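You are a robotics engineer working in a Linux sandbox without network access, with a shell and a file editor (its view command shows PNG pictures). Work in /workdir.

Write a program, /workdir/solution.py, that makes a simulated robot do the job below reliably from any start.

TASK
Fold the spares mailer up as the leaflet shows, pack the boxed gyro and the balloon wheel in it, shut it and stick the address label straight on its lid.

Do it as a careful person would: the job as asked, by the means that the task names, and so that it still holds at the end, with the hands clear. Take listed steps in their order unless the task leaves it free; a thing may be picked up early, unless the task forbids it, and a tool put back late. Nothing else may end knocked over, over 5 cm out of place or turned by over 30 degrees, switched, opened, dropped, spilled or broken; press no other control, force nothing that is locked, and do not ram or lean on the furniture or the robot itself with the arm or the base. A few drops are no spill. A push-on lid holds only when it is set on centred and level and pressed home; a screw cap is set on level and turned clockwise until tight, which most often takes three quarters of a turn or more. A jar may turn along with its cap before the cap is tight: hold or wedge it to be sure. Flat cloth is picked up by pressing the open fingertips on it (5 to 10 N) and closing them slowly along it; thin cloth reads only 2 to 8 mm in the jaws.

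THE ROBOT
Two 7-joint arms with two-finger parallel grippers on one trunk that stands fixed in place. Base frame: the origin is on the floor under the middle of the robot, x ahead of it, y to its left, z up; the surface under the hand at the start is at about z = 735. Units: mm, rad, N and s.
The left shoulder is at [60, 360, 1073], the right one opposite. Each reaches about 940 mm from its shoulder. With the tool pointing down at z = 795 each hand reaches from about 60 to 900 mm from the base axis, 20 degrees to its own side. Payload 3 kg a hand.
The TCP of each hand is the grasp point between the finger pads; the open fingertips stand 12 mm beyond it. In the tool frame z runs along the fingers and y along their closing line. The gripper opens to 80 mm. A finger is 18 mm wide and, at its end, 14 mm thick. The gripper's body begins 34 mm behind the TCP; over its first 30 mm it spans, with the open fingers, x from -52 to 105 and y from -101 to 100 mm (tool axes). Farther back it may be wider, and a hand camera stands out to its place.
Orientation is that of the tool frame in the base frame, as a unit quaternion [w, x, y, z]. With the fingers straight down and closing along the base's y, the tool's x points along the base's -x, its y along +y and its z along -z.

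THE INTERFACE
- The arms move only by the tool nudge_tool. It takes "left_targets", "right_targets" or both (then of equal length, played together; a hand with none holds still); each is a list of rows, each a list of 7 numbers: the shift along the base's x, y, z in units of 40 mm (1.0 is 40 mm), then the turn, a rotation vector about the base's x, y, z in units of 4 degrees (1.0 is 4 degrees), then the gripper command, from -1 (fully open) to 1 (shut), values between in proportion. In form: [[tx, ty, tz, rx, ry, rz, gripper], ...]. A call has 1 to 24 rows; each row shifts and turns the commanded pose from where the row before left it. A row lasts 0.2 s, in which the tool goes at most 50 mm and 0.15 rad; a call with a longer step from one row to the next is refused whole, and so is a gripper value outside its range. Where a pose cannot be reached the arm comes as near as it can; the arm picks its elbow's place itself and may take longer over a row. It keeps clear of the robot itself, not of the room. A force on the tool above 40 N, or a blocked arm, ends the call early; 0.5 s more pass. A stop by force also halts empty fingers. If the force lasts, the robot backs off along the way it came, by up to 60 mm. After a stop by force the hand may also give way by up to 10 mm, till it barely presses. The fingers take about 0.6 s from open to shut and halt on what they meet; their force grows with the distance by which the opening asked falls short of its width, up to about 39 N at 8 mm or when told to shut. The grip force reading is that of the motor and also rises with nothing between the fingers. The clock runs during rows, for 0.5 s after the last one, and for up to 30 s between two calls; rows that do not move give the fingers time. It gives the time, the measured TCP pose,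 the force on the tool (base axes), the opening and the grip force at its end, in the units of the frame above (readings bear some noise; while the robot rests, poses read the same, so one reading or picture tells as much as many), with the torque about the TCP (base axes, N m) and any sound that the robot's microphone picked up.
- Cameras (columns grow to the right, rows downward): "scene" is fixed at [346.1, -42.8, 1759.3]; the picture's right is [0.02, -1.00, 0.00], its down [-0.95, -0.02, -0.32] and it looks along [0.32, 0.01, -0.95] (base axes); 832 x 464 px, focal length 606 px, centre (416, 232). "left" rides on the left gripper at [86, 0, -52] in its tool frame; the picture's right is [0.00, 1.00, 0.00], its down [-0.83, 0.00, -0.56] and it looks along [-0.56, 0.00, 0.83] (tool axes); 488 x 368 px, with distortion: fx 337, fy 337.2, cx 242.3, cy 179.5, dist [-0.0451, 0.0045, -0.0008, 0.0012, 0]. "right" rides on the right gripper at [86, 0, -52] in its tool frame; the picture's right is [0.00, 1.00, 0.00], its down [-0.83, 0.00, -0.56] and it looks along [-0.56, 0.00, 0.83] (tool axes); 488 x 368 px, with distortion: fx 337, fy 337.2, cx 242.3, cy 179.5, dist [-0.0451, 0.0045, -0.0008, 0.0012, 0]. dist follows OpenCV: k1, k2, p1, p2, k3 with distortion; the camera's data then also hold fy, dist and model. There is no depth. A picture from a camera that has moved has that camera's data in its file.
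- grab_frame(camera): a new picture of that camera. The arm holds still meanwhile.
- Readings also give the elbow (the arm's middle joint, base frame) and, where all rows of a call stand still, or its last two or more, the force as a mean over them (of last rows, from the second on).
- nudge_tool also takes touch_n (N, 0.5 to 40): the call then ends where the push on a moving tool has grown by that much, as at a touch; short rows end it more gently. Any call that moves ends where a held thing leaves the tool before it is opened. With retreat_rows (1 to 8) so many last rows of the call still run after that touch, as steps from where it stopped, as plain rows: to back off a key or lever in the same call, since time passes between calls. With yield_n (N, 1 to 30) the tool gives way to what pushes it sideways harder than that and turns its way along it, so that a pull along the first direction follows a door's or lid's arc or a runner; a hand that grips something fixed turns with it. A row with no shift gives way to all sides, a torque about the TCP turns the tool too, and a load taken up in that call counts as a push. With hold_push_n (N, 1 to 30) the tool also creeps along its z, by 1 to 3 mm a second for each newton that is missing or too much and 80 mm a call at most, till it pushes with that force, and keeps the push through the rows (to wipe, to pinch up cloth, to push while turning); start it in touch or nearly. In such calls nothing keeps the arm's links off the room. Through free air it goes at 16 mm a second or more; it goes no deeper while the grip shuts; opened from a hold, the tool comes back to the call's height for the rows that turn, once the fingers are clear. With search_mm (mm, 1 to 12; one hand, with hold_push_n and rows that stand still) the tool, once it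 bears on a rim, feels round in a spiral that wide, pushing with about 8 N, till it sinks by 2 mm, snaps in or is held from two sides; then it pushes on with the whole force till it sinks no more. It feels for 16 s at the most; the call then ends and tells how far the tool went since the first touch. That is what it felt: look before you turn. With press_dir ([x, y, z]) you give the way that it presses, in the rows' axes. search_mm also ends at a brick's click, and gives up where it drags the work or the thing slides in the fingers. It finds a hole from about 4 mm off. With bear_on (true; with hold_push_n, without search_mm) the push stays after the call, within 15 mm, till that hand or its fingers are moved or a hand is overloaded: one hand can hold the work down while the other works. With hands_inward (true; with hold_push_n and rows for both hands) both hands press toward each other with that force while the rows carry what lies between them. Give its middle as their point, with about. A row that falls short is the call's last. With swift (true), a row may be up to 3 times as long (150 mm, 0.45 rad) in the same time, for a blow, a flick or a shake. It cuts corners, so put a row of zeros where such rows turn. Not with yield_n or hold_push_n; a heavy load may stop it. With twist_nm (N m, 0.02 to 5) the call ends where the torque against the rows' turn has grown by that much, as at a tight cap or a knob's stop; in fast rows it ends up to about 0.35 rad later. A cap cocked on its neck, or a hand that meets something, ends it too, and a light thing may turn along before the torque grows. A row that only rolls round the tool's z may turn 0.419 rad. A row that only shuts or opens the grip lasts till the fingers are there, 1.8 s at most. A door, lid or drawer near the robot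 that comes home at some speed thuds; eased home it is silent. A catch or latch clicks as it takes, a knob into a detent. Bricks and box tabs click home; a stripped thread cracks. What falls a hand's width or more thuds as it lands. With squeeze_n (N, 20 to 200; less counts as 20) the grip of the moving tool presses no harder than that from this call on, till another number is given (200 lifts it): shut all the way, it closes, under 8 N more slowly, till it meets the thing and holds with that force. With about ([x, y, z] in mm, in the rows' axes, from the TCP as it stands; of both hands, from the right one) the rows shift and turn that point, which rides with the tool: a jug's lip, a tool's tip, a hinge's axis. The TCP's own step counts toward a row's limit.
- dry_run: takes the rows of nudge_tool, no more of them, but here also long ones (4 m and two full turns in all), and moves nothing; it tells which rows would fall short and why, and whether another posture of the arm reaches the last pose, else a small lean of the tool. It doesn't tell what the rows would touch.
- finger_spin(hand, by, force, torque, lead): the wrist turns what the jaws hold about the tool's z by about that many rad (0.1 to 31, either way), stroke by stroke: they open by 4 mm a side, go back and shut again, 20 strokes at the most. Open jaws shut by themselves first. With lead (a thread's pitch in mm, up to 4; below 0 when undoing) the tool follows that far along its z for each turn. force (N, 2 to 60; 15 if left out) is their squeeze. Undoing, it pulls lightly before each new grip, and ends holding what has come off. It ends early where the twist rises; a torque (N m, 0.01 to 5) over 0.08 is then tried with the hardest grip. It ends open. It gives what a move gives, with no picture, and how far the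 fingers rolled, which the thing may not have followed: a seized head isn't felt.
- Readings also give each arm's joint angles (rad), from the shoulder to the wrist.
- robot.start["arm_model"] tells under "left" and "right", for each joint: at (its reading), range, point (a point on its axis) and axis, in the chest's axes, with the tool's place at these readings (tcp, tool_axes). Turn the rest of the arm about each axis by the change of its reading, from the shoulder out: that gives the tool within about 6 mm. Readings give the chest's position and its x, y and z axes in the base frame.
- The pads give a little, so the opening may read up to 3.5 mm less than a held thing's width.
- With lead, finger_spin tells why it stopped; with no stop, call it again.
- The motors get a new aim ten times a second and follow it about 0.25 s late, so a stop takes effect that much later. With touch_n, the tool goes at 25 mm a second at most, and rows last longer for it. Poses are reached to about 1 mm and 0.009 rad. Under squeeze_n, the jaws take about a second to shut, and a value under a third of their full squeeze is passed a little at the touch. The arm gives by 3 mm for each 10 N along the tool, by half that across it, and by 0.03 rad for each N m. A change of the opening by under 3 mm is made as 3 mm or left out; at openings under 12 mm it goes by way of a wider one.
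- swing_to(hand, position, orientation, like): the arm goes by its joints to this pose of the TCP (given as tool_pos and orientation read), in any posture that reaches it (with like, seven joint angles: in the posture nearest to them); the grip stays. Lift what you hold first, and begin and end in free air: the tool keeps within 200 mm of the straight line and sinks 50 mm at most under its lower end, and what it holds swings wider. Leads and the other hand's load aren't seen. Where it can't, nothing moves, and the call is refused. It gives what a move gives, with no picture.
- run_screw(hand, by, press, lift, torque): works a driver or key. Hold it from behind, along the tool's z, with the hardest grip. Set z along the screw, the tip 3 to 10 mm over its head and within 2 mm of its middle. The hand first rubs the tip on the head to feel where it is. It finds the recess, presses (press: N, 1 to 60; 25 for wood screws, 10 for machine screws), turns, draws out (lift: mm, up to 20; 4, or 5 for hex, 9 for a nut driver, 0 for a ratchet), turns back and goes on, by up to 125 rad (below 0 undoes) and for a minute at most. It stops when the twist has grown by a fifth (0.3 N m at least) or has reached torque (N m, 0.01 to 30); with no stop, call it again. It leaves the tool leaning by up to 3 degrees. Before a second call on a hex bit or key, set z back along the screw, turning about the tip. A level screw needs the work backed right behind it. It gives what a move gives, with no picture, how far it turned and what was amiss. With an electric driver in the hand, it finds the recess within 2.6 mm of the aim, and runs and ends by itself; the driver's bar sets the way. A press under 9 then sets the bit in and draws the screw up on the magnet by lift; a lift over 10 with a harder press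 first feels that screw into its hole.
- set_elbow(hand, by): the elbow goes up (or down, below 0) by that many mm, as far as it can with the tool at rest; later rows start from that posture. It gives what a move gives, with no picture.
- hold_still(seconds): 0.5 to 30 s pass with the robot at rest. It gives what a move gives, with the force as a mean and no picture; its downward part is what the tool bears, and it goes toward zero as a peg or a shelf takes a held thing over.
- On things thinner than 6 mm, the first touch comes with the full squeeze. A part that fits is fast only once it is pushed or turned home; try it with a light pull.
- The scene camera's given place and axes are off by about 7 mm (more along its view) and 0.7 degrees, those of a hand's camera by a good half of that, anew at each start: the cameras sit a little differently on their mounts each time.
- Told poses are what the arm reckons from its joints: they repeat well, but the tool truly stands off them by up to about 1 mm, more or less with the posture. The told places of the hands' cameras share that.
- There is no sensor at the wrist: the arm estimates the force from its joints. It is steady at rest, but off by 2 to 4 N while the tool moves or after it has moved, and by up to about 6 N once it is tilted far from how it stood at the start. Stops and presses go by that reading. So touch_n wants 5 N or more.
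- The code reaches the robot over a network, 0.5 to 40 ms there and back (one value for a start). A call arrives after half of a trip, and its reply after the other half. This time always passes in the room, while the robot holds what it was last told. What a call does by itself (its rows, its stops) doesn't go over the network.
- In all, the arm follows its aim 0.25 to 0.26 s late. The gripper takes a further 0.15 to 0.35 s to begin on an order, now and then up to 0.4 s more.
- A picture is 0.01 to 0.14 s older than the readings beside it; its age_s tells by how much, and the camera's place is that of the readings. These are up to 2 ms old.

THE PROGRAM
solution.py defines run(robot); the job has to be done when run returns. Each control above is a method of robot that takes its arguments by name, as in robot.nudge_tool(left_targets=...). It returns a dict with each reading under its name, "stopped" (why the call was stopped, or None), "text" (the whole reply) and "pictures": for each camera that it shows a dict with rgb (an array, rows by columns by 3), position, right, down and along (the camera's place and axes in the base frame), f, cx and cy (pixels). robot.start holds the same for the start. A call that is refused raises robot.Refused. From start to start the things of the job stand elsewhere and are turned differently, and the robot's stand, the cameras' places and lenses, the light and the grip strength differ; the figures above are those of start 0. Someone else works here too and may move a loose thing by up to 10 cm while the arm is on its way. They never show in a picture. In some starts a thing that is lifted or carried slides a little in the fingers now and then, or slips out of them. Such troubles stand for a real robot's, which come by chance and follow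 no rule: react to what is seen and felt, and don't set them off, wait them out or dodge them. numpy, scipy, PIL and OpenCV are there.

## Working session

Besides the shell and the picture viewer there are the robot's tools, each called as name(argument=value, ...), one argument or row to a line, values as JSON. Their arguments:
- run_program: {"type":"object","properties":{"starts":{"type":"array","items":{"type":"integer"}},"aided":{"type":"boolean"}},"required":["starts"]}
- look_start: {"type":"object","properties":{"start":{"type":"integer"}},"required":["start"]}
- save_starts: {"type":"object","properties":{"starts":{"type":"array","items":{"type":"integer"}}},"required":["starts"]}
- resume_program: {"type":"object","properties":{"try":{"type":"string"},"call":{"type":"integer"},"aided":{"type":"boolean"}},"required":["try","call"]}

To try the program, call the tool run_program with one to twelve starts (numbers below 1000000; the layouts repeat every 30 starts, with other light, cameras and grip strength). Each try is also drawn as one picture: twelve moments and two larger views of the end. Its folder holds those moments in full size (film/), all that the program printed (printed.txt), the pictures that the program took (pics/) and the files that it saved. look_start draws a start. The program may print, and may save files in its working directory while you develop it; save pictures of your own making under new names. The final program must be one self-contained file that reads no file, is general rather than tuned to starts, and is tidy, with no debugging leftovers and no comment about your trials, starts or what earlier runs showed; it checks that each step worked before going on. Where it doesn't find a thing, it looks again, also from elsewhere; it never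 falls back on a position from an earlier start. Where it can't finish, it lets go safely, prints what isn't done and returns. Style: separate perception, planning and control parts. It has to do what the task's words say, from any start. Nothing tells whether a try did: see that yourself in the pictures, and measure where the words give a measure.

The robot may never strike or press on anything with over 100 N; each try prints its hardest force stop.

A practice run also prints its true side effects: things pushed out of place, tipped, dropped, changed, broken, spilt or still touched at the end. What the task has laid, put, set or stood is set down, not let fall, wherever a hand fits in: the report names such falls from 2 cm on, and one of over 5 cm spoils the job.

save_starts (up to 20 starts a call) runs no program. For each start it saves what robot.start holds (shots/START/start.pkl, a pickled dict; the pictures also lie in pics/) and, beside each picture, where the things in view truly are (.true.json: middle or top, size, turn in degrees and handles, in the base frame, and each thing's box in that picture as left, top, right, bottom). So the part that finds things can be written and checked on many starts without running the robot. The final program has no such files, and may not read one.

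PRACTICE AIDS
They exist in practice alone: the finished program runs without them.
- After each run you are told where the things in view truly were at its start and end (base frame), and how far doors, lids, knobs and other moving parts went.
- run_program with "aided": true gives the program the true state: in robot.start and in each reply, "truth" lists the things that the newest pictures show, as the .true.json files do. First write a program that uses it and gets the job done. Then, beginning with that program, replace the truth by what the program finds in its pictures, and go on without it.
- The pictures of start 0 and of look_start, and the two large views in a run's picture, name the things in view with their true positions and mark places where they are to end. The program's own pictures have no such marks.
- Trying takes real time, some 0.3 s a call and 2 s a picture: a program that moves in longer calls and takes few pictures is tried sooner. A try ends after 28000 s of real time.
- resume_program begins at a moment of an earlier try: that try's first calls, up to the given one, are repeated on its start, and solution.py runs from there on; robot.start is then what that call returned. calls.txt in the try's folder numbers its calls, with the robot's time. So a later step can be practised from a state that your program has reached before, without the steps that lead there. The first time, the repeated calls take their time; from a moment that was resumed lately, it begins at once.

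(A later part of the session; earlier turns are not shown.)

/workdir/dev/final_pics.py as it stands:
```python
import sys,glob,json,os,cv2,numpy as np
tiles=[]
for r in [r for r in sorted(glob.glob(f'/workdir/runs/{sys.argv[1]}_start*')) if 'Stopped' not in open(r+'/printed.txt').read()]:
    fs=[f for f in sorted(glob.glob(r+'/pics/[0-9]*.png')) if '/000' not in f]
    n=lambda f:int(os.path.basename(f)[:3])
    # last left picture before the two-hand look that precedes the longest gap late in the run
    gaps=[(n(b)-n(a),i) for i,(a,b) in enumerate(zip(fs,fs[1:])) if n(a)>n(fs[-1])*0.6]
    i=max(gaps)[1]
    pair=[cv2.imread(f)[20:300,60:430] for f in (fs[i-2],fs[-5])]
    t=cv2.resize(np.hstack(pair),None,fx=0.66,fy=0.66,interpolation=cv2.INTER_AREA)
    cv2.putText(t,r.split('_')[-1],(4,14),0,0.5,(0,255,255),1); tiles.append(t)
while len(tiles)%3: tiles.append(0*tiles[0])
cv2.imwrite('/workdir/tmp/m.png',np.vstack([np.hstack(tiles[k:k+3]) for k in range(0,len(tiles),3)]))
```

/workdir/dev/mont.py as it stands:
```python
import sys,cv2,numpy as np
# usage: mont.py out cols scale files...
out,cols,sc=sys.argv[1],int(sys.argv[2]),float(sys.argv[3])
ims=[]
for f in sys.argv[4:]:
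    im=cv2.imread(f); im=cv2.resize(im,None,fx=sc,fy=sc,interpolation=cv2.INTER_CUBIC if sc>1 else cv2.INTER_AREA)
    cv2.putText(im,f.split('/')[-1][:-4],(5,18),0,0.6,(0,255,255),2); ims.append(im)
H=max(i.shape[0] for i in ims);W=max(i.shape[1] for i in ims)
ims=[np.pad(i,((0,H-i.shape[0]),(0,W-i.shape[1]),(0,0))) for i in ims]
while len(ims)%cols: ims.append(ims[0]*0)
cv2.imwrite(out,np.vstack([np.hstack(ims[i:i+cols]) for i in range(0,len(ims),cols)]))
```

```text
truly, at the end (base frame, mm): spares mailer middle [533.0, -113.0, 748.0], turned -87.0 degrees; address label middle [534.0, -132.0, 806.0], turned -88.0 degrees; spares mailer left wall top middle [527.0, -18.0, 807.0], turned to 88.4 degrees (shut 90.0, open 0.0); spares mailer right wall top middle [538.0, -208.0, 807.0], turned to 89.0 degrees (shut 90.0, open 0.0); spares mailer left lid wing middle [529.0, -31.0, 783.0], turned to 103.3 degrees (shut 90.0, open 0.0); spares mailer right lid wing middle [538.0, -196.0, 783.0], turned to 101.4 degrees (shut 90.0, open 0.0); spares mailer left outer wall middle [527.0, -15.0, 778.0], turned to 89.5 degrees (shut 90.0, open 0.0); spares mailer left inner wall middle [528.0, -22.0, 778.0], turned to 90.9 degrees (shut 90.0, open 0.0); spares mailer right outer wall middle [538.0, -212.0, 778.0], turned to 89.5 degrees (shut 90.0, open 0.0); spares mailer right inner wall middle [538.0, -205.0, 778.0], turned to 90.3 degrees (shut 90.0, open 0.0); spares mailer lid middle [533.0, -113.0, 804.0], turned to 91.5 degrees (shut 90.0, open 0.0); spares mailer front wall middle [476.0, -116.0, 777.0], turned to 89.3 degrees (shut 90.0, open 0.0); spares mailer tuck flap middle [479.0, -116.0, 776.0], turned to 88.0 degrees (shut 90.0, open 0.0); spares mailer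 back wall middle [589.0, -110.0, 778.0], turned to 90.9 degrees (shut 90.0, open 0.0); black project board middle [656.0, -120.0, 741.0], turned -90.0 degrees; label feeder middle [699.0, -465.0, 784.0], turned -90.0 degrees
truly, parts that move: spares mailer right inner wall turns from 90 (shut) to 0 (open) degrees: -0 at the start, -0 to 104.5 on the way, 90.3 at the end; spares mailer right wall top turns from 90 (shut) to 0 (open) degrees: -0 at the start, -0.1 to 98.8 on the way, 89 at the end; spares mailer right outer wall turns from 90 (shut) to 0 (open) degrees: 0 at the start, 0 to 90.5 on the way, 89.5 at the end; spares mailer right back ear turns from 90 (shut) to 0 (open) degrees: 0 at the start, -32.8 to 157.2 on the way, 89.5 at the end; spares mailer right lid wing turns from 90 (shut) to 0 (open) degrees: 0 at the start, 0 to 172 on the way, 101.4 at the end; spares mailer left inner wall turns from 90 (shut) to 0 (open) degrees: -0 at the start, -0 to 134.6 on the way, 90.9 at the end; spares mailer back wall turns from 90 (shut) to 0 (open) degrees: -0 at the start, -0 to 155.2 on the way, 90.9 at the end; spares mailer left wall top turns from 90 (shut) to 0 (open) degrees: -0 at the start, -0 to 90.5 on the way, 88.4 at the end
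The mailer is packed, shut and labelled.

start 158: the program ran to its end; ended at 663 s after 407 calls; force stops 0; side effects: none; picture: runs/099_start158/film.png
truly, at the start (base frame, mm): spares mailer middle [573.0, -46.0, 748.0], turned -90.0 degrees; boxed gyro middle [716.0, 206.0, 755.0], turned -113.0 degrees; spares mailer inside top [577.0, -46.0, 750.0], turned -90.0 degrees; balloon wheel middle [619.0, 309.0, 755.0], turned 16.0 degrees; address label middle [659.0, -391.0, 822.0], turned -90.0 degrees; label feeder middle [697.0, -391.0, 784.0], turned -90.0 degrees; spares mailer right inner wall middle [573.0, -237.0, 748.0], turned to -0.0 degrees (shut 90.0, open 0.0); spares mailer right wall top middle [573.0, -206.0, 748.0], turned to -0.0 degrees (shut 90.0, open 0.0); spares mailer right back ear middle [657.0, -166.0, 748.0], turned to 0.0 degrees (shut 90.0, open 0.0); spares mailer right outer wall middle [573.0, -173.0, 748.0], turned to 0.0 degrees (shut 90.0, open 0.0); spares mailer right lid wing middle [744.0, -154.0, 748.0], turned to 0.0 degrees (shut 90.0, open 0.0); spares mailer left inner wall middle [573.0, 146.0, 748.0], turned to -0.0 degrees (shut 90.0, open 0.0); spares mailer left wall top middle [573.0, 114.0, 748.0], turned to -0.0 degrees (shut 90.0, open 0.0); spares mailer back wall middle [659.0, -46.0, 748.0], turned to -0.0 degrees (shut 90.0, open 0.0); spares mailer left front ear middle [489.0, 74.0, 748.0], turned to -0.0 degrees (shut 90.0, open 0.0); spares mailer left outer wall middle [573.0, 82.0, 748.0], turned to 0.0 degrees (shut 90.0, open 0.0)
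truly, at the end (base frame, mm): address label middle [545.0, -59.0, 806.0], turned -88.0 degrees; spares mailer left wall top middle [542.0, 56.0, 806.0], turned to 90.7 degrees (shut 90.0, open 0.0); spares mailer right wall top middle [548.0, -134.0, 807.0], turned to 88.5 degrees (shut 90.0, open 0.0); spares mailer left lid wing middle [543.0, 43.0, 783.0], turned to 103.2 degrees (shut 90.0, open 0.0); spares mailer right lid wing middle [548.0, -121.0, 783.0], turned to 101.6 degrees (shut 90.0, open 0.0); spares mailer left outer wall middle [542.0, 60.0, 778.0], turned to 89.5 degrees (shut 90.0, open 0.0); spares mailer right outer wall middle [548.0, -137.0, 778.0], turned to 89.5 degrees (shut 90.0, open 0.0); spares mailer left inner wall middle [542.0, 53.0, 778.0], turned to 88.6 degrees (shut 90.0, open 0.0); spares mailer right inner wall middle [548.0, -130.0, 778.0], turned to 90.8 degrees (shut 90.0, open 0.0); spares mailer lid middle [546.0, -39.0, 804.0], turned to 91.5 degrees (shut 90.0, open 0.0); spares mailer back wall middle [601.0, -37.0, 778.0], turned to 90.9 degrees (shut 90.0, open 0.0); spares mailer tuck flap middle [491.0, -40.0, 776.0], turned to 88.0 degrees (shut 90.0, open 0.0); spares mailer front wall middle [488.0, -40.0, 777.0], turned to 89.4 degrees (shut 90.0, open 0.0); black project board middle [657.0, -46.0, 741.0], turned -90.0 degrees; label feeder middle [703.0, -391.0, 784.0], turned -90.0 degrees
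truly, parts that move: spares mailer right inner wall turns from 90 (shut) to 0 (open) degrees: -0 at the start, -0 to 111.3 on the way, 90.8 at the end; spares mailer right wall top turns from 90 (shut) to 0 (open) degrees: -0 at the start, -0 to 98 on the way, 88.5 at the end; spares mailer right back ear turns from 90 (shut) to 0 (open) degrees: 0 at the start, -33.6 to 157.8 on the way, 89.5 at the end; spares mailer right outer wall turns from 90 (shut) to 0 (open) degrees: 0 at the start, 0 to 90.5 on the way, 89.5 at the end; spares mailer right lid wing turns from 90 (shut) to 0 (open) degrees: 0 at the start, 0 to 172 on the way, 101.6 at the end; spares mailer left inner wall turns from 90 (shut) to 0 (open) degrees: -0 at the start, -0 to 105 on the way, 88.6 at the end; spares mailer left wall top turns from 90 (shut) to 0 (open) degrees: -0 at the start, -0.1 to 98.3 on the way, 90.7 at the end; spares mailer back wall turns from 90 (shut) to 0 (open) degrees: -0 at the start, -0 to 155.5 on the way, 90.9 at the end
The mailer is packed, shut and labelled.

start 159: the program ran to its end; ended at 290 s after 163 calls; force stops 2, the hardest at 45 N; side effects: none; picture: runs/099_start159/film.png
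truly, at the start (base frame, mm): spares mailer middle [572.0, 80.0, 748.0], turned -90.0 degrees; boxed gyro middle [706.0, 459.0, 755.0], turned 77.0 degrees; spares mailer inside top [576.0, 80.0, 750.0], turned -90.0 degrees; balloon wheel middle [667.0, 334.0, 755.0], turned 144.0 degrees; address label middle [658.0, -265.0, 822.0], turned -90.0 degrees; spares mailer left inner wall middle [572.0, 272.0, 748.0], turned to -0.0 degrees (shut 90.0, open 0.0); spares mailer left wall top middle [572.0, 240.0, 748.0], turned to -0.0 degrees (shut 90.0, open 0.0); spares mailer left front ear middle [488.0, 200.0, 748.0], turned to -0.0 degrees (shut 90.0, open 0.0); spares mailer left outer wall middle [572.0, 208.0, 748.0], turned to 0.0 degrees (shut 90.0, open 0.0); spares mailer left back ear middle [656.0, 200.0, 748.0], turned to 0.0 degrees (shut 90.0, open 0.0); spares mailer right front ear middle [488.0, -40.0, 748.0], turned to -0.0 degrees (shut 90.0, open 0.0); spares mailer front wall middle [487.0, 80.0, 748.0], turned to 0.0 degrees (shut 90.0, open 0.0); spares mailer right outer wall middle [572.0, -48.0, 748.0], turned to 0.0 degrees (shut 90.0, open 0.0); spares mailer right wall top middle [572.0, -80.0, 748.0], turned to -0.0 degrees (shut 90.0, open 0.0); spares mailer right inner wall middle [572.0, -112.0, 748.0], turned to -0.0 degrees (shut 90.0, open 0.0); spares mailer left lid wing middle [742.0, 188.0, 748.0], turned to 0.0 degrees (shut 90.0, open 0.0)
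truly, at the end (base frame, mm): spares mailer middle [543.0, 81.0, 748.0], turned -97.0 degrees; boxed gyro middle [706.0, 459.0, 755.0], turned 77.0 degrees; spares mailer inside top [547.0, 81.0, 750.0], turned -97.0 degrees; balloon wheel middle [743.0, 287.0, 755.0], turned 150.0 degrees; spares mailer right lid wing middle [626.0, -38.0, 852.0], turned to 0.0 degrees (shut 90.0, open 0.0); spares mailer tuck flap middle [684.0, 64.0, 918.0], turned to -1.1 degrees (shut 90.0, open 0.0); spares mailer lid middle [639.0, 70.0, 851.0], turned to -24.5 degrees (shut 90.0, open 0.0); spares mailer right back ear middle [568.0, -14.0, 780.0], turned to 98.5 degrees (shut 90.0, open 0.0); spares mailer right front ear middle [476.0, -4.0, 786.0], turned to 93.6 degrees (shut 90.0, open 0.0); spares mailer left lid wing middle [652.0, 177.0, 852.0], turned to 1.2 degrees (shut 90.0, open 0.0); spares mailer left front ear middle [483.0, 209.0, 769.0], turned to 0.0 degrees (shut 90.0, open 0.0); spares mailer front wall middle [468.0, 91.0, 770.0], turned to 48.5 degrees (shut 90.0, open 0.0); spares mailer right inner wall middle [528.0, -41.0, 764.0], turned to 48.8 degrees (shut 90.0, open 0.0); spares mailer back wall middle [604.0, 74.0, 777.0], turned to 80.5 degrees (shut 90.0, open 0.0); spares mailer right wall top middle [524.0, -71.0, 758.0], turned to 118.5 degrees (shut 90.0, open 0.0); spares mailer right outer wall middle [527.0, -45.0, 752.0], turned to 6.1 degrees (shut 90.0, open 0.0)
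truly, parts that move: spares mailer left inner wall turns from 90 (shut) to 0 (open) degrees: -0 at the start, -0 to 0.1 on the way, 0 at the end; spares mailer left wall top turns from 90 (shut) to 0 (open) degrees: -0 at the start, -0.1 to 0.2 on the way, 0.2 at the end; spares mailer left front ear turns from 90 (shut) to 0 (open) degrees: -0 at the start, -0 to -0 on the way, 0 at the end; spares mailer left outer wall turns from 90 (shut) to 0 (open) degrees: 0 at the start, 0 to 0.4 on the way, 0.4 at the end; spares mailer left back ear turns from 90 (shut) to 0 (open) degrees: 0 at the start, -58.5 to 1.6 on the way, -25.8 at the end; spares mailer right front ear turns from 90 (shut) to 0 (open) degrees: -0 at the start, -0 to 160.2 on the way, 93.6 at the end; spares mailer front wall turns from 90 (shut) to 0 (open) degrees: 0 at the start, 0 to 92 on the way, 48.5 at the end; spares mailer right outer wall turns from 90 (shut) to 0 (open) degrees: 0 at the start, 0 to 47.1 on the way, 6.1 at the end
Stopped while locking the right wall: the right wall does not lock.
Not done: locking the right wall, taking it in the right hand, folding the left ears, locking the left wall, letting go of the tray, packing the gyro, packing the wheel, creasing the left wing, creasing the right wing, bending the tuck flap, shutting the lid, peeling the label, sticking the label on

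start 161: the program ran to its end; ended at 660 s after 403 calls; force stops 0; side effects: none; picture: runs/099_start161/film.png
truly, at the start (base frame, mm): spares mailer middle [565.0, -52.0, 748.0], turned -89.0 degrees; boxed gyro middle [722.0, 215.0, 755.0], turned 144.0 degrees; spares mailer inside top [569.0, -52.0, 750.0], turned -89.0 degrees; balloon wheel middle [573.0, 301.0, 755.0], turned -17.0 degrees; address label middle [655.0, -396.0, 822.0], turned -89.0 degrees; spares mailer right front ear middle [482.0, -173.0, 748.0], turned to -0.0 degrees (shut 90.0, open 0.0); spares mailer right outer wall middle [566.0, -180.0, 748.0], turned to 0.0 degrees (shut 90.0, open 0.0); spares mailer right wall top middle [567.0, -212.0, 748.0], turned to -0.0 degrees (shut 90.0, open 0.0); spares mailer right inner wall middle [567.0, -244.0, 748.0], turned to -0.0 degrees (shut 90.0, open 0.0); spares mailer front wall middle [479.0, -53.0, 748.0], turned to 0.0 degrees (shut 90.0, open 0.0); spares mailer right back ear middle [650.0, -171.0, 748.0], turned to 0.0 degrees (shut 90.0, open 0.0); spares mailer left inner wall middle [562.0, 139.0, 748.0], turned to -0.0 degrees (shut 90.0, open 0.0); spares mailer left wall top middle [563.0, 108.0, 748.0], turned to -0.0 degrees (shut 90.0, open 0.0); spares mailer back wall middle [650.0, -51.0, 748.0], turned to -0.0 degrees (shut 90.0, open 0.0); spares mailer left back ear middle [647.0, 69.0, 748.0], turned to 0.0 degrees (shut 90.0, open 0.0); black project board middle [648.0, -51.0, 741.0], turned -89.0 degrees
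truly, at the end (base frame, mm): address label middle [521.0, -71.0, 806.0], turned -86.0 degrees; spares mailer left wall top middle [513.0, 46.0, 807.0], turned to 87.8 degrees (shut 90.0, open 0.0); spares mailer right wall top middle [524.0, -145.0, 807.0], turned to 89.1 degrees (shut 90.0, open 0.0); spares mailer left lid wing middle [514.0, 32.0, 783.0], turned to 103.3 degrees (shut 90.0, open 0.0); spares mailer right lid wing middle [524.0, -132.0, 783.0], turned to 101.7 degrees (shut 90.0, open 0.0); spares mailer left outer wall middle [513.0, 49.0, 778.0], turned to 89.5 degrees (shut 90.0, open 0.0); spares mailer right outer wall middle [524.0, -148.0, 778.0], turned to 89.5 degrees (shut 90.0, open 0.0); spares mailer left inner wall middle [513.0, 42.0, 778.0], turned to 91.4 degrees (shut 90.0, open 0.0); spares mailer right inner wall middle [523.0, -141.0, 778.0], turned to 90.2 degrees (shut 90.0, open 0.0); spares mailer lid middle [519.0, -50.0, 804.0], turned to 91.5 degrees (shut 90.0, open 0.0); spares mailer back wall middle [574.0, -46.0, 778.0], turned to 90.9 degrees (shut 90.0, open 0.0); spares mailer tuck flap middle [465.0, -53.0, 776.0], turned to 88.0 degrees (shut 90.0, open 0.0); spares mailer front wall middle [462.0, -53.0, 777.0], turned to 89.4 degrees (shut 90.0, open 0.0); black project board middle [648.0, -51.0, 741.0], turned -89.0 degrees; label feeder middle [694.0, -396.0, 784.0], turned -89.0 degrees
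truly, parts that move: spares mailer right front ear turns from 90 (shut) to 0 (open) degrees: -0 at the start, -0 to 160 on the way, 89.5 at the end; spares mailer right outer wall turns from 90 (shut) to 0 (open) degrees: 0 at the start, -0.3 to 90.5 on the way, 89.5 at the end; spares mailer right wall top turns from 90 (shut) to 0 (open) degrees: -0 at the start, -0.1 to 99 on the way, 89.1 at the end; spares mailer right inner wall turns from 90 (shut) to 0 (open) degrees: -0 at the start, -0 to 110.2 on the way, 90.2 at the end; spares mailer front wall turns from 90 (shut) to 0 (open) degrees: 0 at the start, 0 to 91.7 on the way, 89.4 at the end; spares mailer right back ear turns from 90 (shut) to 0 (open) degrees: 0 at the start, -32.7 to 159.3 on the way, 89.5 at the end; spares mailer left inner wall turns from 90 (shut) to 0 (open) degrees: -0 at the start, -0 to 134.7 on the way, 91.4 at the end; spares mailer left wall top turns from 90 (shut) to 0 (open) degrees: -0 at the start, -0.1 to 90.3 on the way, 87.8 at the end
The mailer is packed, shut and labelled.

start 164: the program ran to its end; ended at 662 s after 406 calls; force stops 0; side effects: none; picture: runs/099_start164/film.png
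truly, at the start (base frame, mm): spares mailer middle [565.0, -51.0, 748.0], turned -90.0 degrees; boxed gyro middle [714.0, 243.0, 755.0], turned -16.0 degrees; spares mailer inside top [569.0, -51.0, 750.0], turned -90.0 degrees; balloon wheel middle [675.0, 346.0, 755.0], turned 134.0 degrees; address label middle [648.0, -397.0, 822.0], turned -90.0 degrees; spares mailer right front ear middle [480.0, -171.0, 748.0], turned to -0.0 degrees (shut 90.0, open 0.0); spares mailer right outer wall middle [564.0, -179.0, 748.0], turned to 0.0 degrees (shut 90.0, open 0.0); spares mailer right wall top middle [564.0, -211.0, 748.0], turned to -0.0 degrees (shut 90.0, open 0.0); spares mailer right inner wall middle [563.0, -243.0, 748.0], turned to -0.0 degrees (shut 90.0, open 0.0); spares mailer front wall middle [480.0, -51.0, 748.0], turned to 0.0 degrees (shut 90.0, open 0.0); spares mailer right back ear middle [648.0, -172.0, 748.0], turned to 0.0 degrees (shut 90.0, open 0.0); spares mailer left inner wall middle [566.0, 140.0, 748.0], turned to -0.0 degrees (shut 90.0, open 0.0); spares mailer left wall top middle [566.0, 108.0, 748.0], turned to -0.0 degrees (shut 90.0, open 0.0); spares mailer left front ear middle [482.0, 69.0, 748.0], turned to -0.0 degrees (shut 90.0, open 0.0); spares mailer back wall middle [650.0, -52.0, 748.0], turned to -0.0 degrees (shut 90.0, open 0.0); black project board middle [648.0, -52.0, 741.0], turned -90.0 degrees
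truly, at the end (base frame, mm): address label middle [538.0, -63.0, 806.0], turned -89.0 degrees; spares mailer left wall top middle [536.0, 52.0, 807.0], turned to 89.8 degrees (shut 90.0, open 0.0); spares mailer right wall top middle [540.0, -139.0, 807.0], turned to 89.4 degrees (shut 90.0, open 0.0); spares mailer left lid wing middle [537.0, 39.0, 783.0], turned to 103.3 degrees (shut 90.0, open 0.0); spares mailer left outer wall middle [536.0, 55.0, 778.0], turned to 89.5 degrees (shut 90.0, open 0.0); spares mailer right lid wing middle [540.0, -126.0, 783.0], turned to 101.8 degrees (shut 90.0, open 0.0); spares mailer left inner wall middle [536.0, 48.0, 778.0], turned to 89.5 degrees (shut 90.0, open 0.0); spares mailer right outer wall middle [540.0, -142.0, 778.0], turned to 89.5 degrees (shut 90.0, open 0.0); spares mailer right inner wall middle [540.0, -135.0, 778.0], turned to 89.8 degrees (shut 90.0, open 0.0); spares mailer lid middle [539.0, -44.0, 804.0], turned to 91.5 degrees (shut 90.0, open 0.0); spares mailer back wall middle [594.0, -42.0, 778.0], turned to 90.9 degrees (shut 90.0, open 0.0); spares mailer tuck flap middle [484.0, -45.0, 776.0], turned to 88.0 degrees (shut 90.0, open 0.0); spares mailer front wall middle [481.0, -45.0, 777.0], turned to 89.3 degrees (shut 90.0, open 0.0); black project board middle [648.0, -52.0, 741.0], turned -90.0 degrees; label feeder middle [690.0, -397.0, 784.0], turned -90.0 degrees
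truly, parts that move: spares mailer right front ear turns from 90 (shut) to 0 (open) degrees: -0 at the start, -0 to 160.8 on the way, 89.5 at the end; spares mailer right outer wall turns from 90 (shut) to 0 (open) degrees: 0 at the start, -0.1 to 90.5 on the way, 89.5 at the end; spares mailer right wall top turns from 90 (shut) to 0 (open) degrees: -0 at the start, -0 to 98 on the way, 89.4 at the end; spares mailer right inner wall turns from 90 (shut) to 0 (open) degrees: -0 at the start, -0 to 108.1 on the way, 89.8 at the end; spares mailer front wall turns from 90 (shut) to 0 (open) degrees: 0 at the start, 0 to 91.6 on the way, 89.3 at the end; spares mailer right back ear turns from 90 (shut) to 0 (open) degrees: 0 at the start, -33.7 to 159.7 on the way, 89.5 at the end; spares mailer left inner wall turns from 90 (shut) to 0 (open) degrees: -0 at the start, -0 to 111 on the way, 89.5 at the end; spares mailer left wall top turns from 90 (shut) to 0 (open) degrees: -0 at the start, -0 to 98.3 on the way, 89.8 at the end
The mailer is packed, shut and labelled.

start 167: the program ran to its end; ended at 663 s after 404 calls; force stops 0; side effects: none; picture: runs/099_start167/film.png
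truly, at the start (base frame, mm): spares mailer middle [561.0, 28.0, 748.0], turned -90.0 degrees; boxed gyro middle [693.0, 280.0, 755.0], turned 85.0 degrees; spares mailer inside top [565.0, 28.0, 750.0], turned -90.0 degrees; balloon wheel middle [582.0, 404.0, 755.0], turned 117.0 degrees; address label middle [649.0, -316.0, 822.0], turned -90.0 degrees; spares mailer right wall top middle [562.0, -132.0, 748.0], turned to -0.0 degrees (shut 90.0, open 0.0); spares mailer right inner wall middle [562.0, -164.0, 748.0], turned to -0.0 degrees (shut 90.0, open 0.0); spares mailer right outer wall middle [562.0, -100.0, 748.0], turned to 0.0 degrees (shut 90.0, open 0.0); spares mailer right front ear middle [478.0, -92.0, 748.0], turned to -0.0 degrees (shut 90.0, open 0.0); spares mailer right back ear middle [646.0, -91.0, 748.0], turned to 0.0 degrees (shut 90.0, open 0.0); spares mailer front wall middle [476.0, 27.0, 748.0], turned to 0.0 degrees (shut 90.0, open 0.0); label feeder middle [687.0, -316.0, 784.0], turned -90.0 degrees; spares mailer right lid wing middle [732.0, -79.0, 748.0], turned to 0.0 degrees (shut 90.0, open 0.0); spares mailer back wall middle [646.0, 29.0, 748.0], turned to -0.0 degrees (shut 90.0, open 0.0); black project board middle [644.0, 29.0, 741.0], turned -90.0 degrees; spares mailer lid middle [730.0, 29.0, 748.0], turned to 0.0 degrees (shut 90.0, open 0.0)
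truly, at the end (base frame, mm): address label middle [528.0, 22.0, 806.0], turned -88.0 degrees; spares mailer left wall top middle [524.0, 135.0, 807.0], turned to 89.6 degrees (shut 90.0, open 0.0); spares mailer right wall top middle [530.0, -55.0, 807.0], turned to 88.6 degrees (shut 90.0, open 0.0); spares mailer left lid wing middle [525.0, 122.0, 783.0], turned to 103.2 degrees (shut 90.0, open 0.0); spares mailer right lid wing middle [530.0, -43.0, 783.0], turned to 101.5 degrees (shut 90.0, open 0.0); spares mailer left outer wall middle [524.0, 139.0, 778.0], turned to 89.5 degrees (shut 90.0, open 0.0); spares mailer right outer wall middle [530.0, -58.0, 778.0], turned to 89.5 degrees (shut 90.0, open 0.0); spares mailer left inner wall middle [525.0, 131.0, 778.0], turned to 89.7 degrees (shut 90.0, open 0.0); spares mailer right inner wall middle [530.0, -51.0, 778.0], turned to 90.7 degrees (shut 90.0, open 0.0); spares mailer lid middle [528.0, 40.0, 804.0], turned to 91.5 degrees (shut 90.0, open 0.0); spares mailer back wall middle [583.0, 42.0, 778.0], turned to 90.9 degrees (shut 90.0, open 0.0); spares mailer tuck flap middle [474.0, 38.0, 776.0], turned to 88.0 degrees (shut 90.0, open 0.0); spares mailer front wall middle [471.0, 38.0, 777.0], turned to 89.4 degrees (shut 90.0, open 0.0); black project board middle [644.0, 28.0, 741.0], turned -90.0 degrees; label feeder middle [688.0, -316.0, 784.0], turned -90.0 degrees
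truly, parts that move: spares mailer right wall top turns from 90 (shut) to 0 (open) degrees: -0 at the start, -0 to 90.8 on the way, 88.6 at the end; spares mailer right inner wall turns from 90 (shut) to 0 (open) degrees: -0 at the start, -0 to 135.8 on the way, 90.7 at the end; spares mailer right outer wall turns from 90 (shut) to 0 (open) degrees: 0 at the start, 0 to 90.6 on the way, 89.5 at the end; spares mailer right front ear turns from 90 (shut) to 0 (open) degrees: -0 at the start, -0 to 163.1 on the way, 89.5 at the end; spares mailer right back ear turns from 90 (shut) to 0 (open) degrees: 0 at the start, -34.1 to 161.5 on the way, 89.5 at the end; spares mailer front wall turns from 90 (shut) to 0 (open) degrees: 0 at the start, 0 to 91.8 on the way, 89.4 at the end; spares mailer right lid wing turns from 90 (shut) to 0 (open) degrees: 0 at the start, 0 to 172 on the way, 101.5 at the end; spares mailer back wall turns from 90 (shut) to 0 (open) degrees: -0 at the start, -0 to 155.7 on the way, 90.9 at the end
The mailer is packed, shut and labelled.

start 175: the program ran to its end; ended at 664 s after 405 calls; force stops 0; side effects: none; picture: runs/099_start175/film.png
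truly, at the start (base frame, mm): spares mailer middle [564.0, 30.0, 748.0], turned -89.0 degrees; boxed gyro middle [721.0, 379.0, 755.0], turned 63.0 degrees; spares mailer inside top [568.0, 30.0, 750.0], turned -89.0 degrees; balloon wheel middle [565.0, 404.0, 755.0], turned 160.0 degrees; address label middle [654.0, -314.0, 822.0], turned -89.0 degrees; spares mailer left inner wall middle [561.0, 222.0, 748.0], turned to -0.0 degrees (shut 90.0, open 0.0); spares mailer left wall top middle [562.0, 190.0, 748.0], turned to -0.0 degrees (shut 90.0, open 0.0); spares mailer left front ear middle [478.0, 149.0, 748.0], turned to -0.0 degrees (shut 90.0, open 0.0); spares mailer left outer wall middle [562.0, 157.0, 748.0], turned to 0.0 degrees (shut 90.0, open 0.0); spares mailer right front ear middle [481.0, -91.0, 748.0], turned to -0.0 degrees (shut 90.0, open 0.0); spares mailer right outer wall middle [565.0, -98.0, 748.0], turned to 0.0 degrees (shut 90.0, open 0.0); spares mailer right wall top middle [566.0, -130.0, 748.0], turned to -0.0 degrees (shut 90.0, open 0.0); spares mailer right inner wall middle [566.0, -162.0, 748.0], turned to -0.0 degrees (shut 90.0, open 0.0); spares mailer right back ear middle [649.0, -89.0, 748.0], turned to 0.0 degrees (shut 90.0, open 0.0); spares mailer front wall middle [478.0, 29.0, 748.0], turned to 0.0 degrees (shut 90.0, open 0.0); spares mailer left back ear middle [646.0, 151.0, 748.0], turned to 0.0 degrees (shut 90.0, open 0.0)
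truly, at the end (base frame, mm): address label middle [536.0, 13.0, 806.0], turned -86.0 degrees; spares mailer left wall top middle [529.0, 131.0, 807.0], turned to 89.6 degrees (shut 90.0, open 0.0); spares mailer right wall top middle [538.0, -59.0, 807.0], turned to 89.1 degrees (shut 90.0, open 0.0); spares mailer left lid wing middle [530.0, 118.0, 783.0], turned to 103.3 degrees (shut 90.0, open 0.0); spares mailer left outer wall middle [529.0, 134.0, 778.0], turned to 89.5 degrees (shut 90.0, open 0.0); spares mailer left inner wall middle [529.0, 127.0, 778.0], turned to 89.7 degrees (shut 90.0, open 0.0); spares mailer right lid wing middle [538.0, -47.0, 783.0], turned to 101.5 degrees (shut 90.0, open 0.0); spares mailer right outer wall middle [538.0, -63.0, 778.0], turned to 89.5 degrees (shut 90.0, open 0.0); spares mailer right inner wall middle [538.0, -55.0, 778.0], turned to 90.2 degrees (shut 90.0, open 0.0); spares mailer lid middle [534.0, 36.0, 804.0], turned to 91.5 degrees (shut 90.0, open 0.0); spares mailer back wall middle [590.0, 39.0, 778.0], turned to 90.9 degrees (shut 90.0, open 0.0); spares mailer tuck flap middle [480.0, 33.0, 776.0], turned to 88.0 degrees (shut 90.0, open 0.0); spares mailer front wall middle [477.0, 33.0, 777.0], turned to 89.4 degrees (shut 90.0, open 0.0); black project board middle [647.0, 31.0, 741.0], turned -89.0 degrees; label feeder middle [693.0, -313.0, 784.0], turned -90.0 degrees
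truly, parts that move: spares mailer left inner wall turns from 90 (shut) to 0 (open) degrees: -0 at the start, -0 to 109.3 on the way, 89.7 at the end; spares mailer left wall top turns from 90 (shut) to 0 (open) degrees: -0 at the start, -0 to 98.8 on the way, 89.6 at the end; spares mailer left front ear turns from 90 (shut) to 0 (open) degrees: -0 at the start, -0 to 161.4 on the way, 89.7 at the end; spares mailer left outer wall turns from 90 (shut) to 0 (open) degrees: 0 at the start, 0 to 90.6 on the way, 89.5 at the end; spares mailer right front ear turns from 90 (shut) to 0 (open) degrees: -0 at the start, -0 to 162 on the way, 89.5 at the end; spares mailer right outer wall turns from 90 (shut) to 0 (open) degrees: 0 at the start, 0 to 90.6 on the way, 89.5 at the end; spares mailer right wall top turns from 90 (shut) to 0 (open) degrees: -0 at the start, -0 to 91.3 on the way, 89.1 at the end; spares mailer right inner wall turns from 90 (shut) to 0 (open) degrees: -0 at the start, -0 to 134.8 on the way, 90.2 at the end
The mailer is packed, shut and labelled.
```

```bash
cd /workdir; p=runs/099_start154/pics; q=runs/099_start159/pics; python3 dev/mont.py tmp/m.png 4 0.75 $(ls $p/*.png | tail -10) $(ls $q/*right.png | tail -4 | head -2); tail -48 runs/099_start154/calls.txt | awk '{printf "%s:%s:%s ", $1,$2,substr($4,1,1)}'
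```

```text
269:463.9:n 270:465.4:n 271:466.5:n 272:468.0:n 273:468.9:n 274:469.9:h 275:469.9:g 276:472.1:n 277:473.1:h 278:473.1:g 279:474.8:n 280:475.8:h 281:476.8:h 282:476.8:g 283:479.6:n 284:481.2:n 285:482.2:h 286:483.9:n 287:486.2:n 288:487.5:n 289:488.4:n 290:489.9:n 291:490.9:h 292:490.9:g 293:492.4:n 294:493.4:h 295:493.4:g 296:496.1:n 297:497.1:h 298:497.1:g 299:500.4:n 300:501.4:h 301:502.4:h 302:502.4:g 303:506.0:n 304:507.6:n 305:508.6:h 306:512.5:n 307:514.4:n 308:515.4:h 309:515.4:g 310:517.4:n 311:518.4:h 312:518.4:g 313:549.5:n 314:552.2:n 315:552.9:n 316:554.0:n 
```

View /workdir/tmp/m.png

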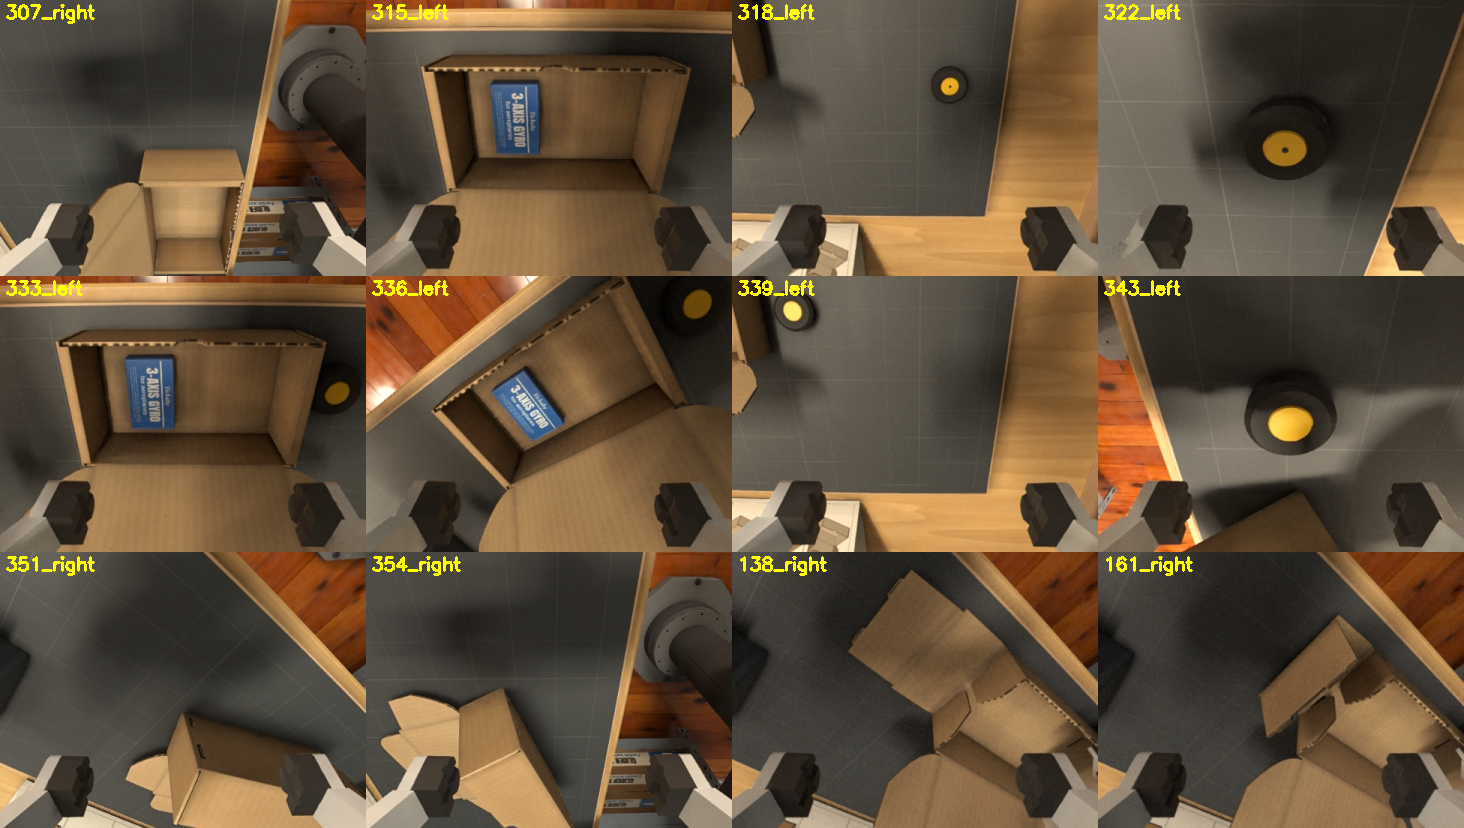

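run_program(
  starts=[166,170],
)

```text
start 166: the program ran to its end; ended at 671 s after 416 calls; force stops 1, the hardest at 40 N; side effects: none; picture: runs/100_start166/film.png
truly, at the start (base frame, mm): spares mailer middle [563.0, -77.0, 748.0], turned -90.0 degrees; boxed gyro middle [711.0, 216.0, 755.0], turned 14.0 degrees; spares mailer inside top [567.0, -77.0, 750.0], turned -90.0 degrees; balloon wheel middle [528.0, 226.0, 755.0], turned -90.0 degrees; address label middle [650.0, -422.0, 822.0], turned -90.0 degrees; spares mailer left inner wall middle [562.0, 115.0, 748.0], turned to -0.0 degrees (shut 90.0, open 0.0); spares mailer right front ear middle [479.0, -197.0, 748.0], turned to -0.0 degrees (shut 90.0, open 0.0); spares mailer left wall top middle [562.0, 83.0, 748.0], turned to -0.0 degrees (shut 90.0, open 0.0); spares mailer right inner wall middle [564.0, -269.0, 748.0], turned to -0.0 degrees (shut 90.0, open 0.0); spares mailer right wall top middle [563.0, -237.0, 748.0], turned to -0.0 degrees (shut 90.0, open 0.0); spares mailer right outer wall middle [563.0, -205.0, 748.0], turned to 0.0 degrees (shut 90.0, open 0.0); spares mailer left front ear middle [478.0, 42.0, 748.0], turned to -0.0 degrees (shut 90.0, open 0.0); spares mailer left outer wall middle [562.0, 50.0, 748.0], turned to 0.0 degrees (shut 90.0, open 0.0); spares mailer left back ear middle [646.0, 43.0, 748.0], turned to 0.0 degrees (shut 90.0, open 0.0); spares mailer front wall middle [477.0, -77.0, 748.0], turned to 0.0 degrees (shut 90.0, open 0.0); spares mailer right back ear middle [647.0, -196.0, 748.0], turned to 0.0 degrees (shut 90.0, open 0.0)
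truly, at the end (base frame, mm): spares mailer middle [531.0, -70.0, 748.0], turned -88.0 degrees; address label middle [532.0, -91.0, 806.0], turned -87.0 degrees; spares mailer left wall top middle [528.0, 25.0, 807.0], turned to 89.3 degrees (shut 90.0, open 0.0); spares mailer right wall top middle [535.0, -166.0, 807.0], turned to 88.7 degrees (shut 90.0, open 0.0); spares mailer left lid wing middle [529.0, 12.0, 783.0], turned to 103.3 degrees (shut 90.0, open 0.0); spares mailer left outer wall middle [527.0, 28.0, 778.0], turned to 89.5 degrees (shut 90.0, open 0.0); spares mailer right lid wing middle [535.0, -153.0, 783.0], turned to 101.7 degrees (shut 90.0, open 0.0); spares mailer left inner wall middle [528.0, 21.0, 778.0], turned to 90.0 degrees (shut 90.0, open 0.0); spares mailer right outer wall middle [535.0, -169.0, 778.0], turned to 89.5 degrees (shut 90.0, open 0.0); spares mailer right inner wall middle [535.0, -162.0, 778.0], turned to 90.6 degrees (shut 90.0, open 0.0); spares mailer lid middle [532.0, -70.0, 804.0], turned to 91.5 degrees (shut 90.0, open 0.0); spares mailer back wall middle [587.0, -68.0, 778.0], turned to 90.9 degrees (shut 90.0, open 0.0); spares mailer tuck flap middle [478.0, -73.0, 776.0], turned to 88.0 degrees (shut 90.0, open 0.0); spares mailer front wall middle [475.0, -73.0, 777.0], turned to 89.3 degrees (shut 90.0, open 0.0); black project board middle [646.0, -77.0, 741.0], turned -90.0 degrees; label feeder middle [689.0, -422.0, 784.0], turned -90.0 degrees
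truly, parts that move: spares mailer left inner wall turns from 90 (shut) to 0 (open) degrees: -0 at the start, -0 to 110.2 on the way, 90 at the end; spares mailer right front ear turns from 90 (shut) to 0 (open) degrees: -0 at the start, -0 to 168.4 on the way, 89.5 at the end; spares mailer left wall top turns from 90 (shut) to 0 (open) degrees: -0 at the start, -0.1 to 98.7 on the way, 89.3 at the end; spares mailer right inner wall turns from 90 (shut) to 0 (open) degrees: -0 at the start, -0 to 134.3 on the way, 90.6 at the end; spares mailer right wall top turns from 90 (shut) to 0 (open) degrees: -0 at the start, -0.1 to 90.6 on the way, 88.7 at the end; spares mailer right outer wall turns from 90 (shut) to 0 (open) degrees: 0 at the start, -0.1 to 90.6 on the way, 89.5 at the end; spares mailer left front ear turns from 90 (shut) to 0 (open) degrees: -0 at the start, -0 to 163.6 on the way, 89.7 at the end; spares mailer left outer wall turns from 90 (shut) to 0 (open) degrees: 0 at the start, 0 to 90.5 on the way, 89.5 at the end
The mailer is packed, shut and labelled.

start 170: the program ran to its end; ended at 672 s after 416 calls; force stops 1, the hardest at 40 N; side effects: none; picture: runs/100_start170/film.png
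truly, at the start (base frame, mm): spares mailer middle [563.0, -30.0, 748.0], turned -90.0 degrees; boxed gyro middle [714.0, 261.0, 755.0], turned -96.0 degrees; spares mailer inside top [567.0, -30.0, 750.0], turned -90.0 degrees; balloon wheel middle [490.0, 275.0, 755.0], turned 55.0 degrees; address label middle [649.0, -375.0, 822.0], turned -90.0 degrees; label feeder middle [687.0, -375.0, 784.0], turned -90.0 degrees; spares mailer right inner wall middle [563.0, -222.0, 748.0], turned to -0.0 degrees (shut 90.0, open 0.0); spares mailer right wall top middle [563.0, -190.0, 748.0], turned to -0.0 degrees (shut 90.0, open 0.0); spares mailer right back ear middle [647.0, -150.0, 748.0], turned to 0.0 degrees (shut 90.0, open 0.0); spares mailer right outer wall middle [563.0, -158.0, 748.0], turned to 0.0 degrees (shut 90.0, open 0.0); spares mailer right lid wing middle [733.0, -138.0, 748.0], turned to 0.0 degrees (shut 90.0, open 0.0); spares mailer right front ear middle [479.0, -150.0, 748.0], turned to -0.0 degrees (shut 90.0, open 0.0); spares mailer left inner wall middle [563.0, 162.0, 748.0], turned to -0.0 degrees (shut 90.0, open 0.0); spares mailer left wall top middle [563.0, 130.0, 748.0], turned to -0.0 degrees (shut 90.0, open 0.0); spares mailer left front ear middle [479.0, 90.0, 748.0], turned to -0.0 degrees (shut 90.0, open 0.0); spares mailer left outer wall middle [563.0, 97.0, 748.0], turned to 0.0 degrees (shut 90.0, open 0.0)
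truly, at the end (base frame, mm): address label middle [534.0, -46.0, 806.0], turned -88.0 degrees; spares mailer left wall top middle [530.0, 70.0, 807.0], turned to 89.7 degrees (shut 90.0, open 0.0); spares mailer right wall top middle [536.0, -121.0, 807.0], turned to 88.3 degrees (shut 90.0, open 0.0); spares mailer left lid wing middle [531.0, 57.0, 783.0], turned to 103.3 degrees (shut 90.0, open 0.0); spares mailer right lid wing middle [536.0, -108.0, 783.0], turned to 101.6 degrees (shut 90.0, open 0.0); spares mailer left outer wall middle [530.0, 73.0, 778.0], turned to 89.5 degrees (shut 90.0, open 0.0); spares mailer right outer wall middle [536.0, -124.0, 778.0], turned to 89.5 degrees (shut 90.0, open 0.0); spares mailer left inner wall middle [530.0, 66.0, 778.0], turned to 89.6 degrees (shut 90.0, open 0.0); spares mailer right inner wall middle [535.0, -117.0, 778.0], turned to 91.0 degrees (shut 90.0, open 0.0); spares mailer lid middle [533.0, -25.0, 804.0], turned to 91.5 degrees (shut 90.0, open 0.0); spares mailer back wall middle [589.0, -24.0, 778.0], turned to 90.9 degrees (shut 90.0, open 0.0); spares mailer tuck flap middle [479.0, -27.0, 776.0], turned to 88.0 degrees (shut 90.0, open 0.0); spares mailer front wall middle [476.0, -27.0, 777.0], turned to 89.3 degrees (shut 90.0, open 0.0); black project board middle [647.0, -30.0, 741.0], turned -90.0 degrees; label feeder middle [689.0, -375.0, 784.0], turned -90.0 degrees
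truly, parts that move: spares mailer right inner wall turns from 90 (shut) to 0 (open) degrees: -0 at the start, -0 to 134.1 on the way, 91 at the end; spares mailer right wall top turns from 90 (shut) to 0 (open) degrees: -0 at the start, -0 to 90.6 on the way, 88.3 at the end; spares mailer right back ear turns from 90 (shut) to 0 (open) degrees: 0 at the start, -32.1 to 158.6 on the way, 89.5 at the end; spares mailer right outer wall turns from 90 (shut) to 0 (open) degrees: 0 at the start, 0 to 90.6 on the way, 89.5 at the end; spares mailer right lid wing turns from 90 (shut) to 0 (open) degrees: 0 at the start, 0 to 172 on the way, 101.6 at the end; spares mailer right front ear turns from 90 (shut) to 0 (open) degrees: -0 at the start, -0 to 158.7 on the way, 89.5 at the end; spares mailer left inner wall turns from 90 (shut) to 0 (open) degrees: -0 at the start, -0 to 109.5 on the way, 89.6 at the end; spares mailer left wall top turns from 90 (shut) to 0 (open) degrees: -0 at the start, -0.1 to 98.7 on the way, 89.7 at the end
The mailer is packed, shut and labelled.
```

```bash
cd /workdir; cmp solution.py tmp/v5/solution_final.py && echo same; python3 dev/final_pics.py '[01][90][90]' 2>&1 | tail -1; ls -d runs/099_* runs/100_* | wc -l; ls -d runs/[01][90][90]_* | cut -d_ -f1 | sort | uniq -c; sed "s/glob.glob(f'\/workdir\/runs\/{sys.argv\[1\]}_start\*')/glob.glob('\/workdir\/runs\/099_start*')+glob.glob('\/workdir\/runs\/100_start*')/" dev/final_pics.py > tmp/fp.py; python3 tmp/fp.py
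```

```text
same
ValueError: max() iterable argument is empty
14
      1 runs/009
     12 runs/090
     12 runs/099
      2 runs/100
```

View /workdir/tmp/m.png

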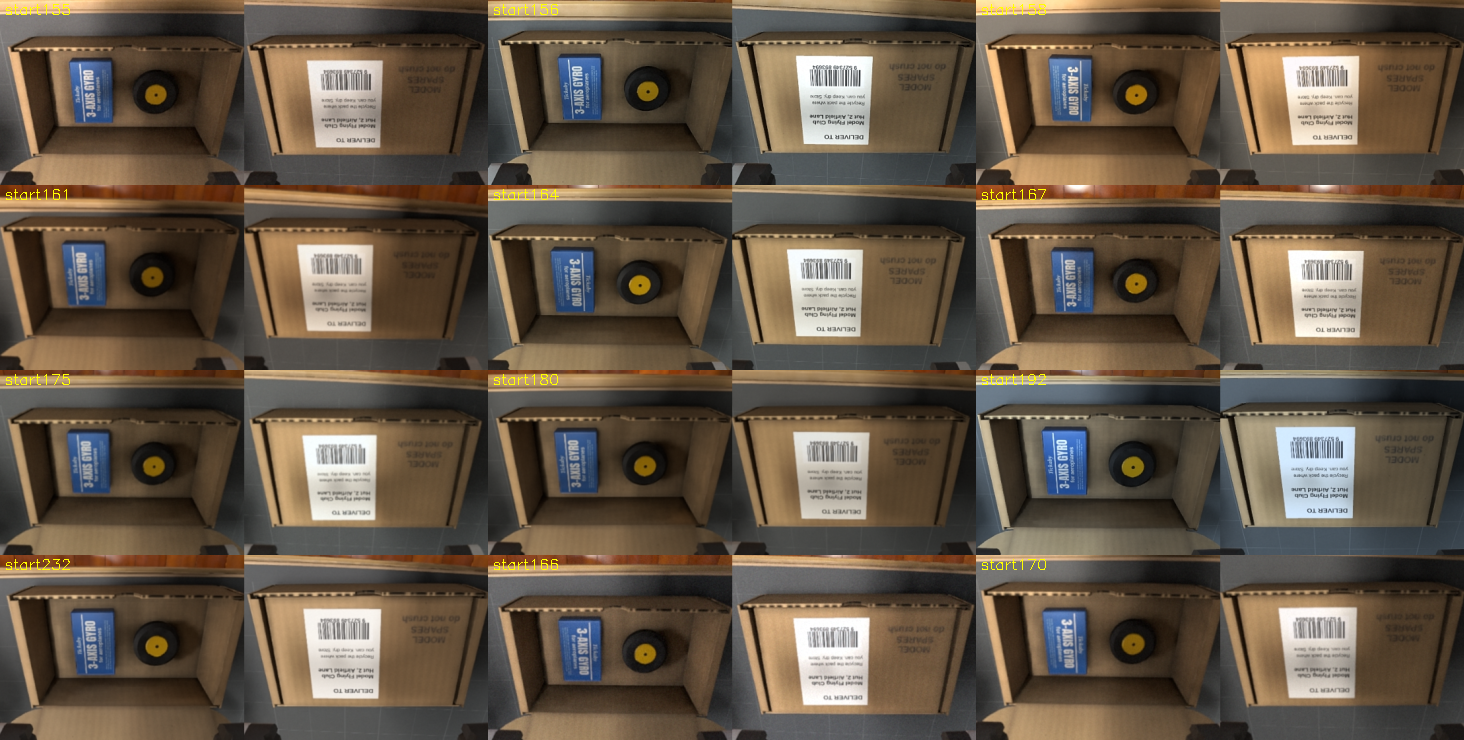

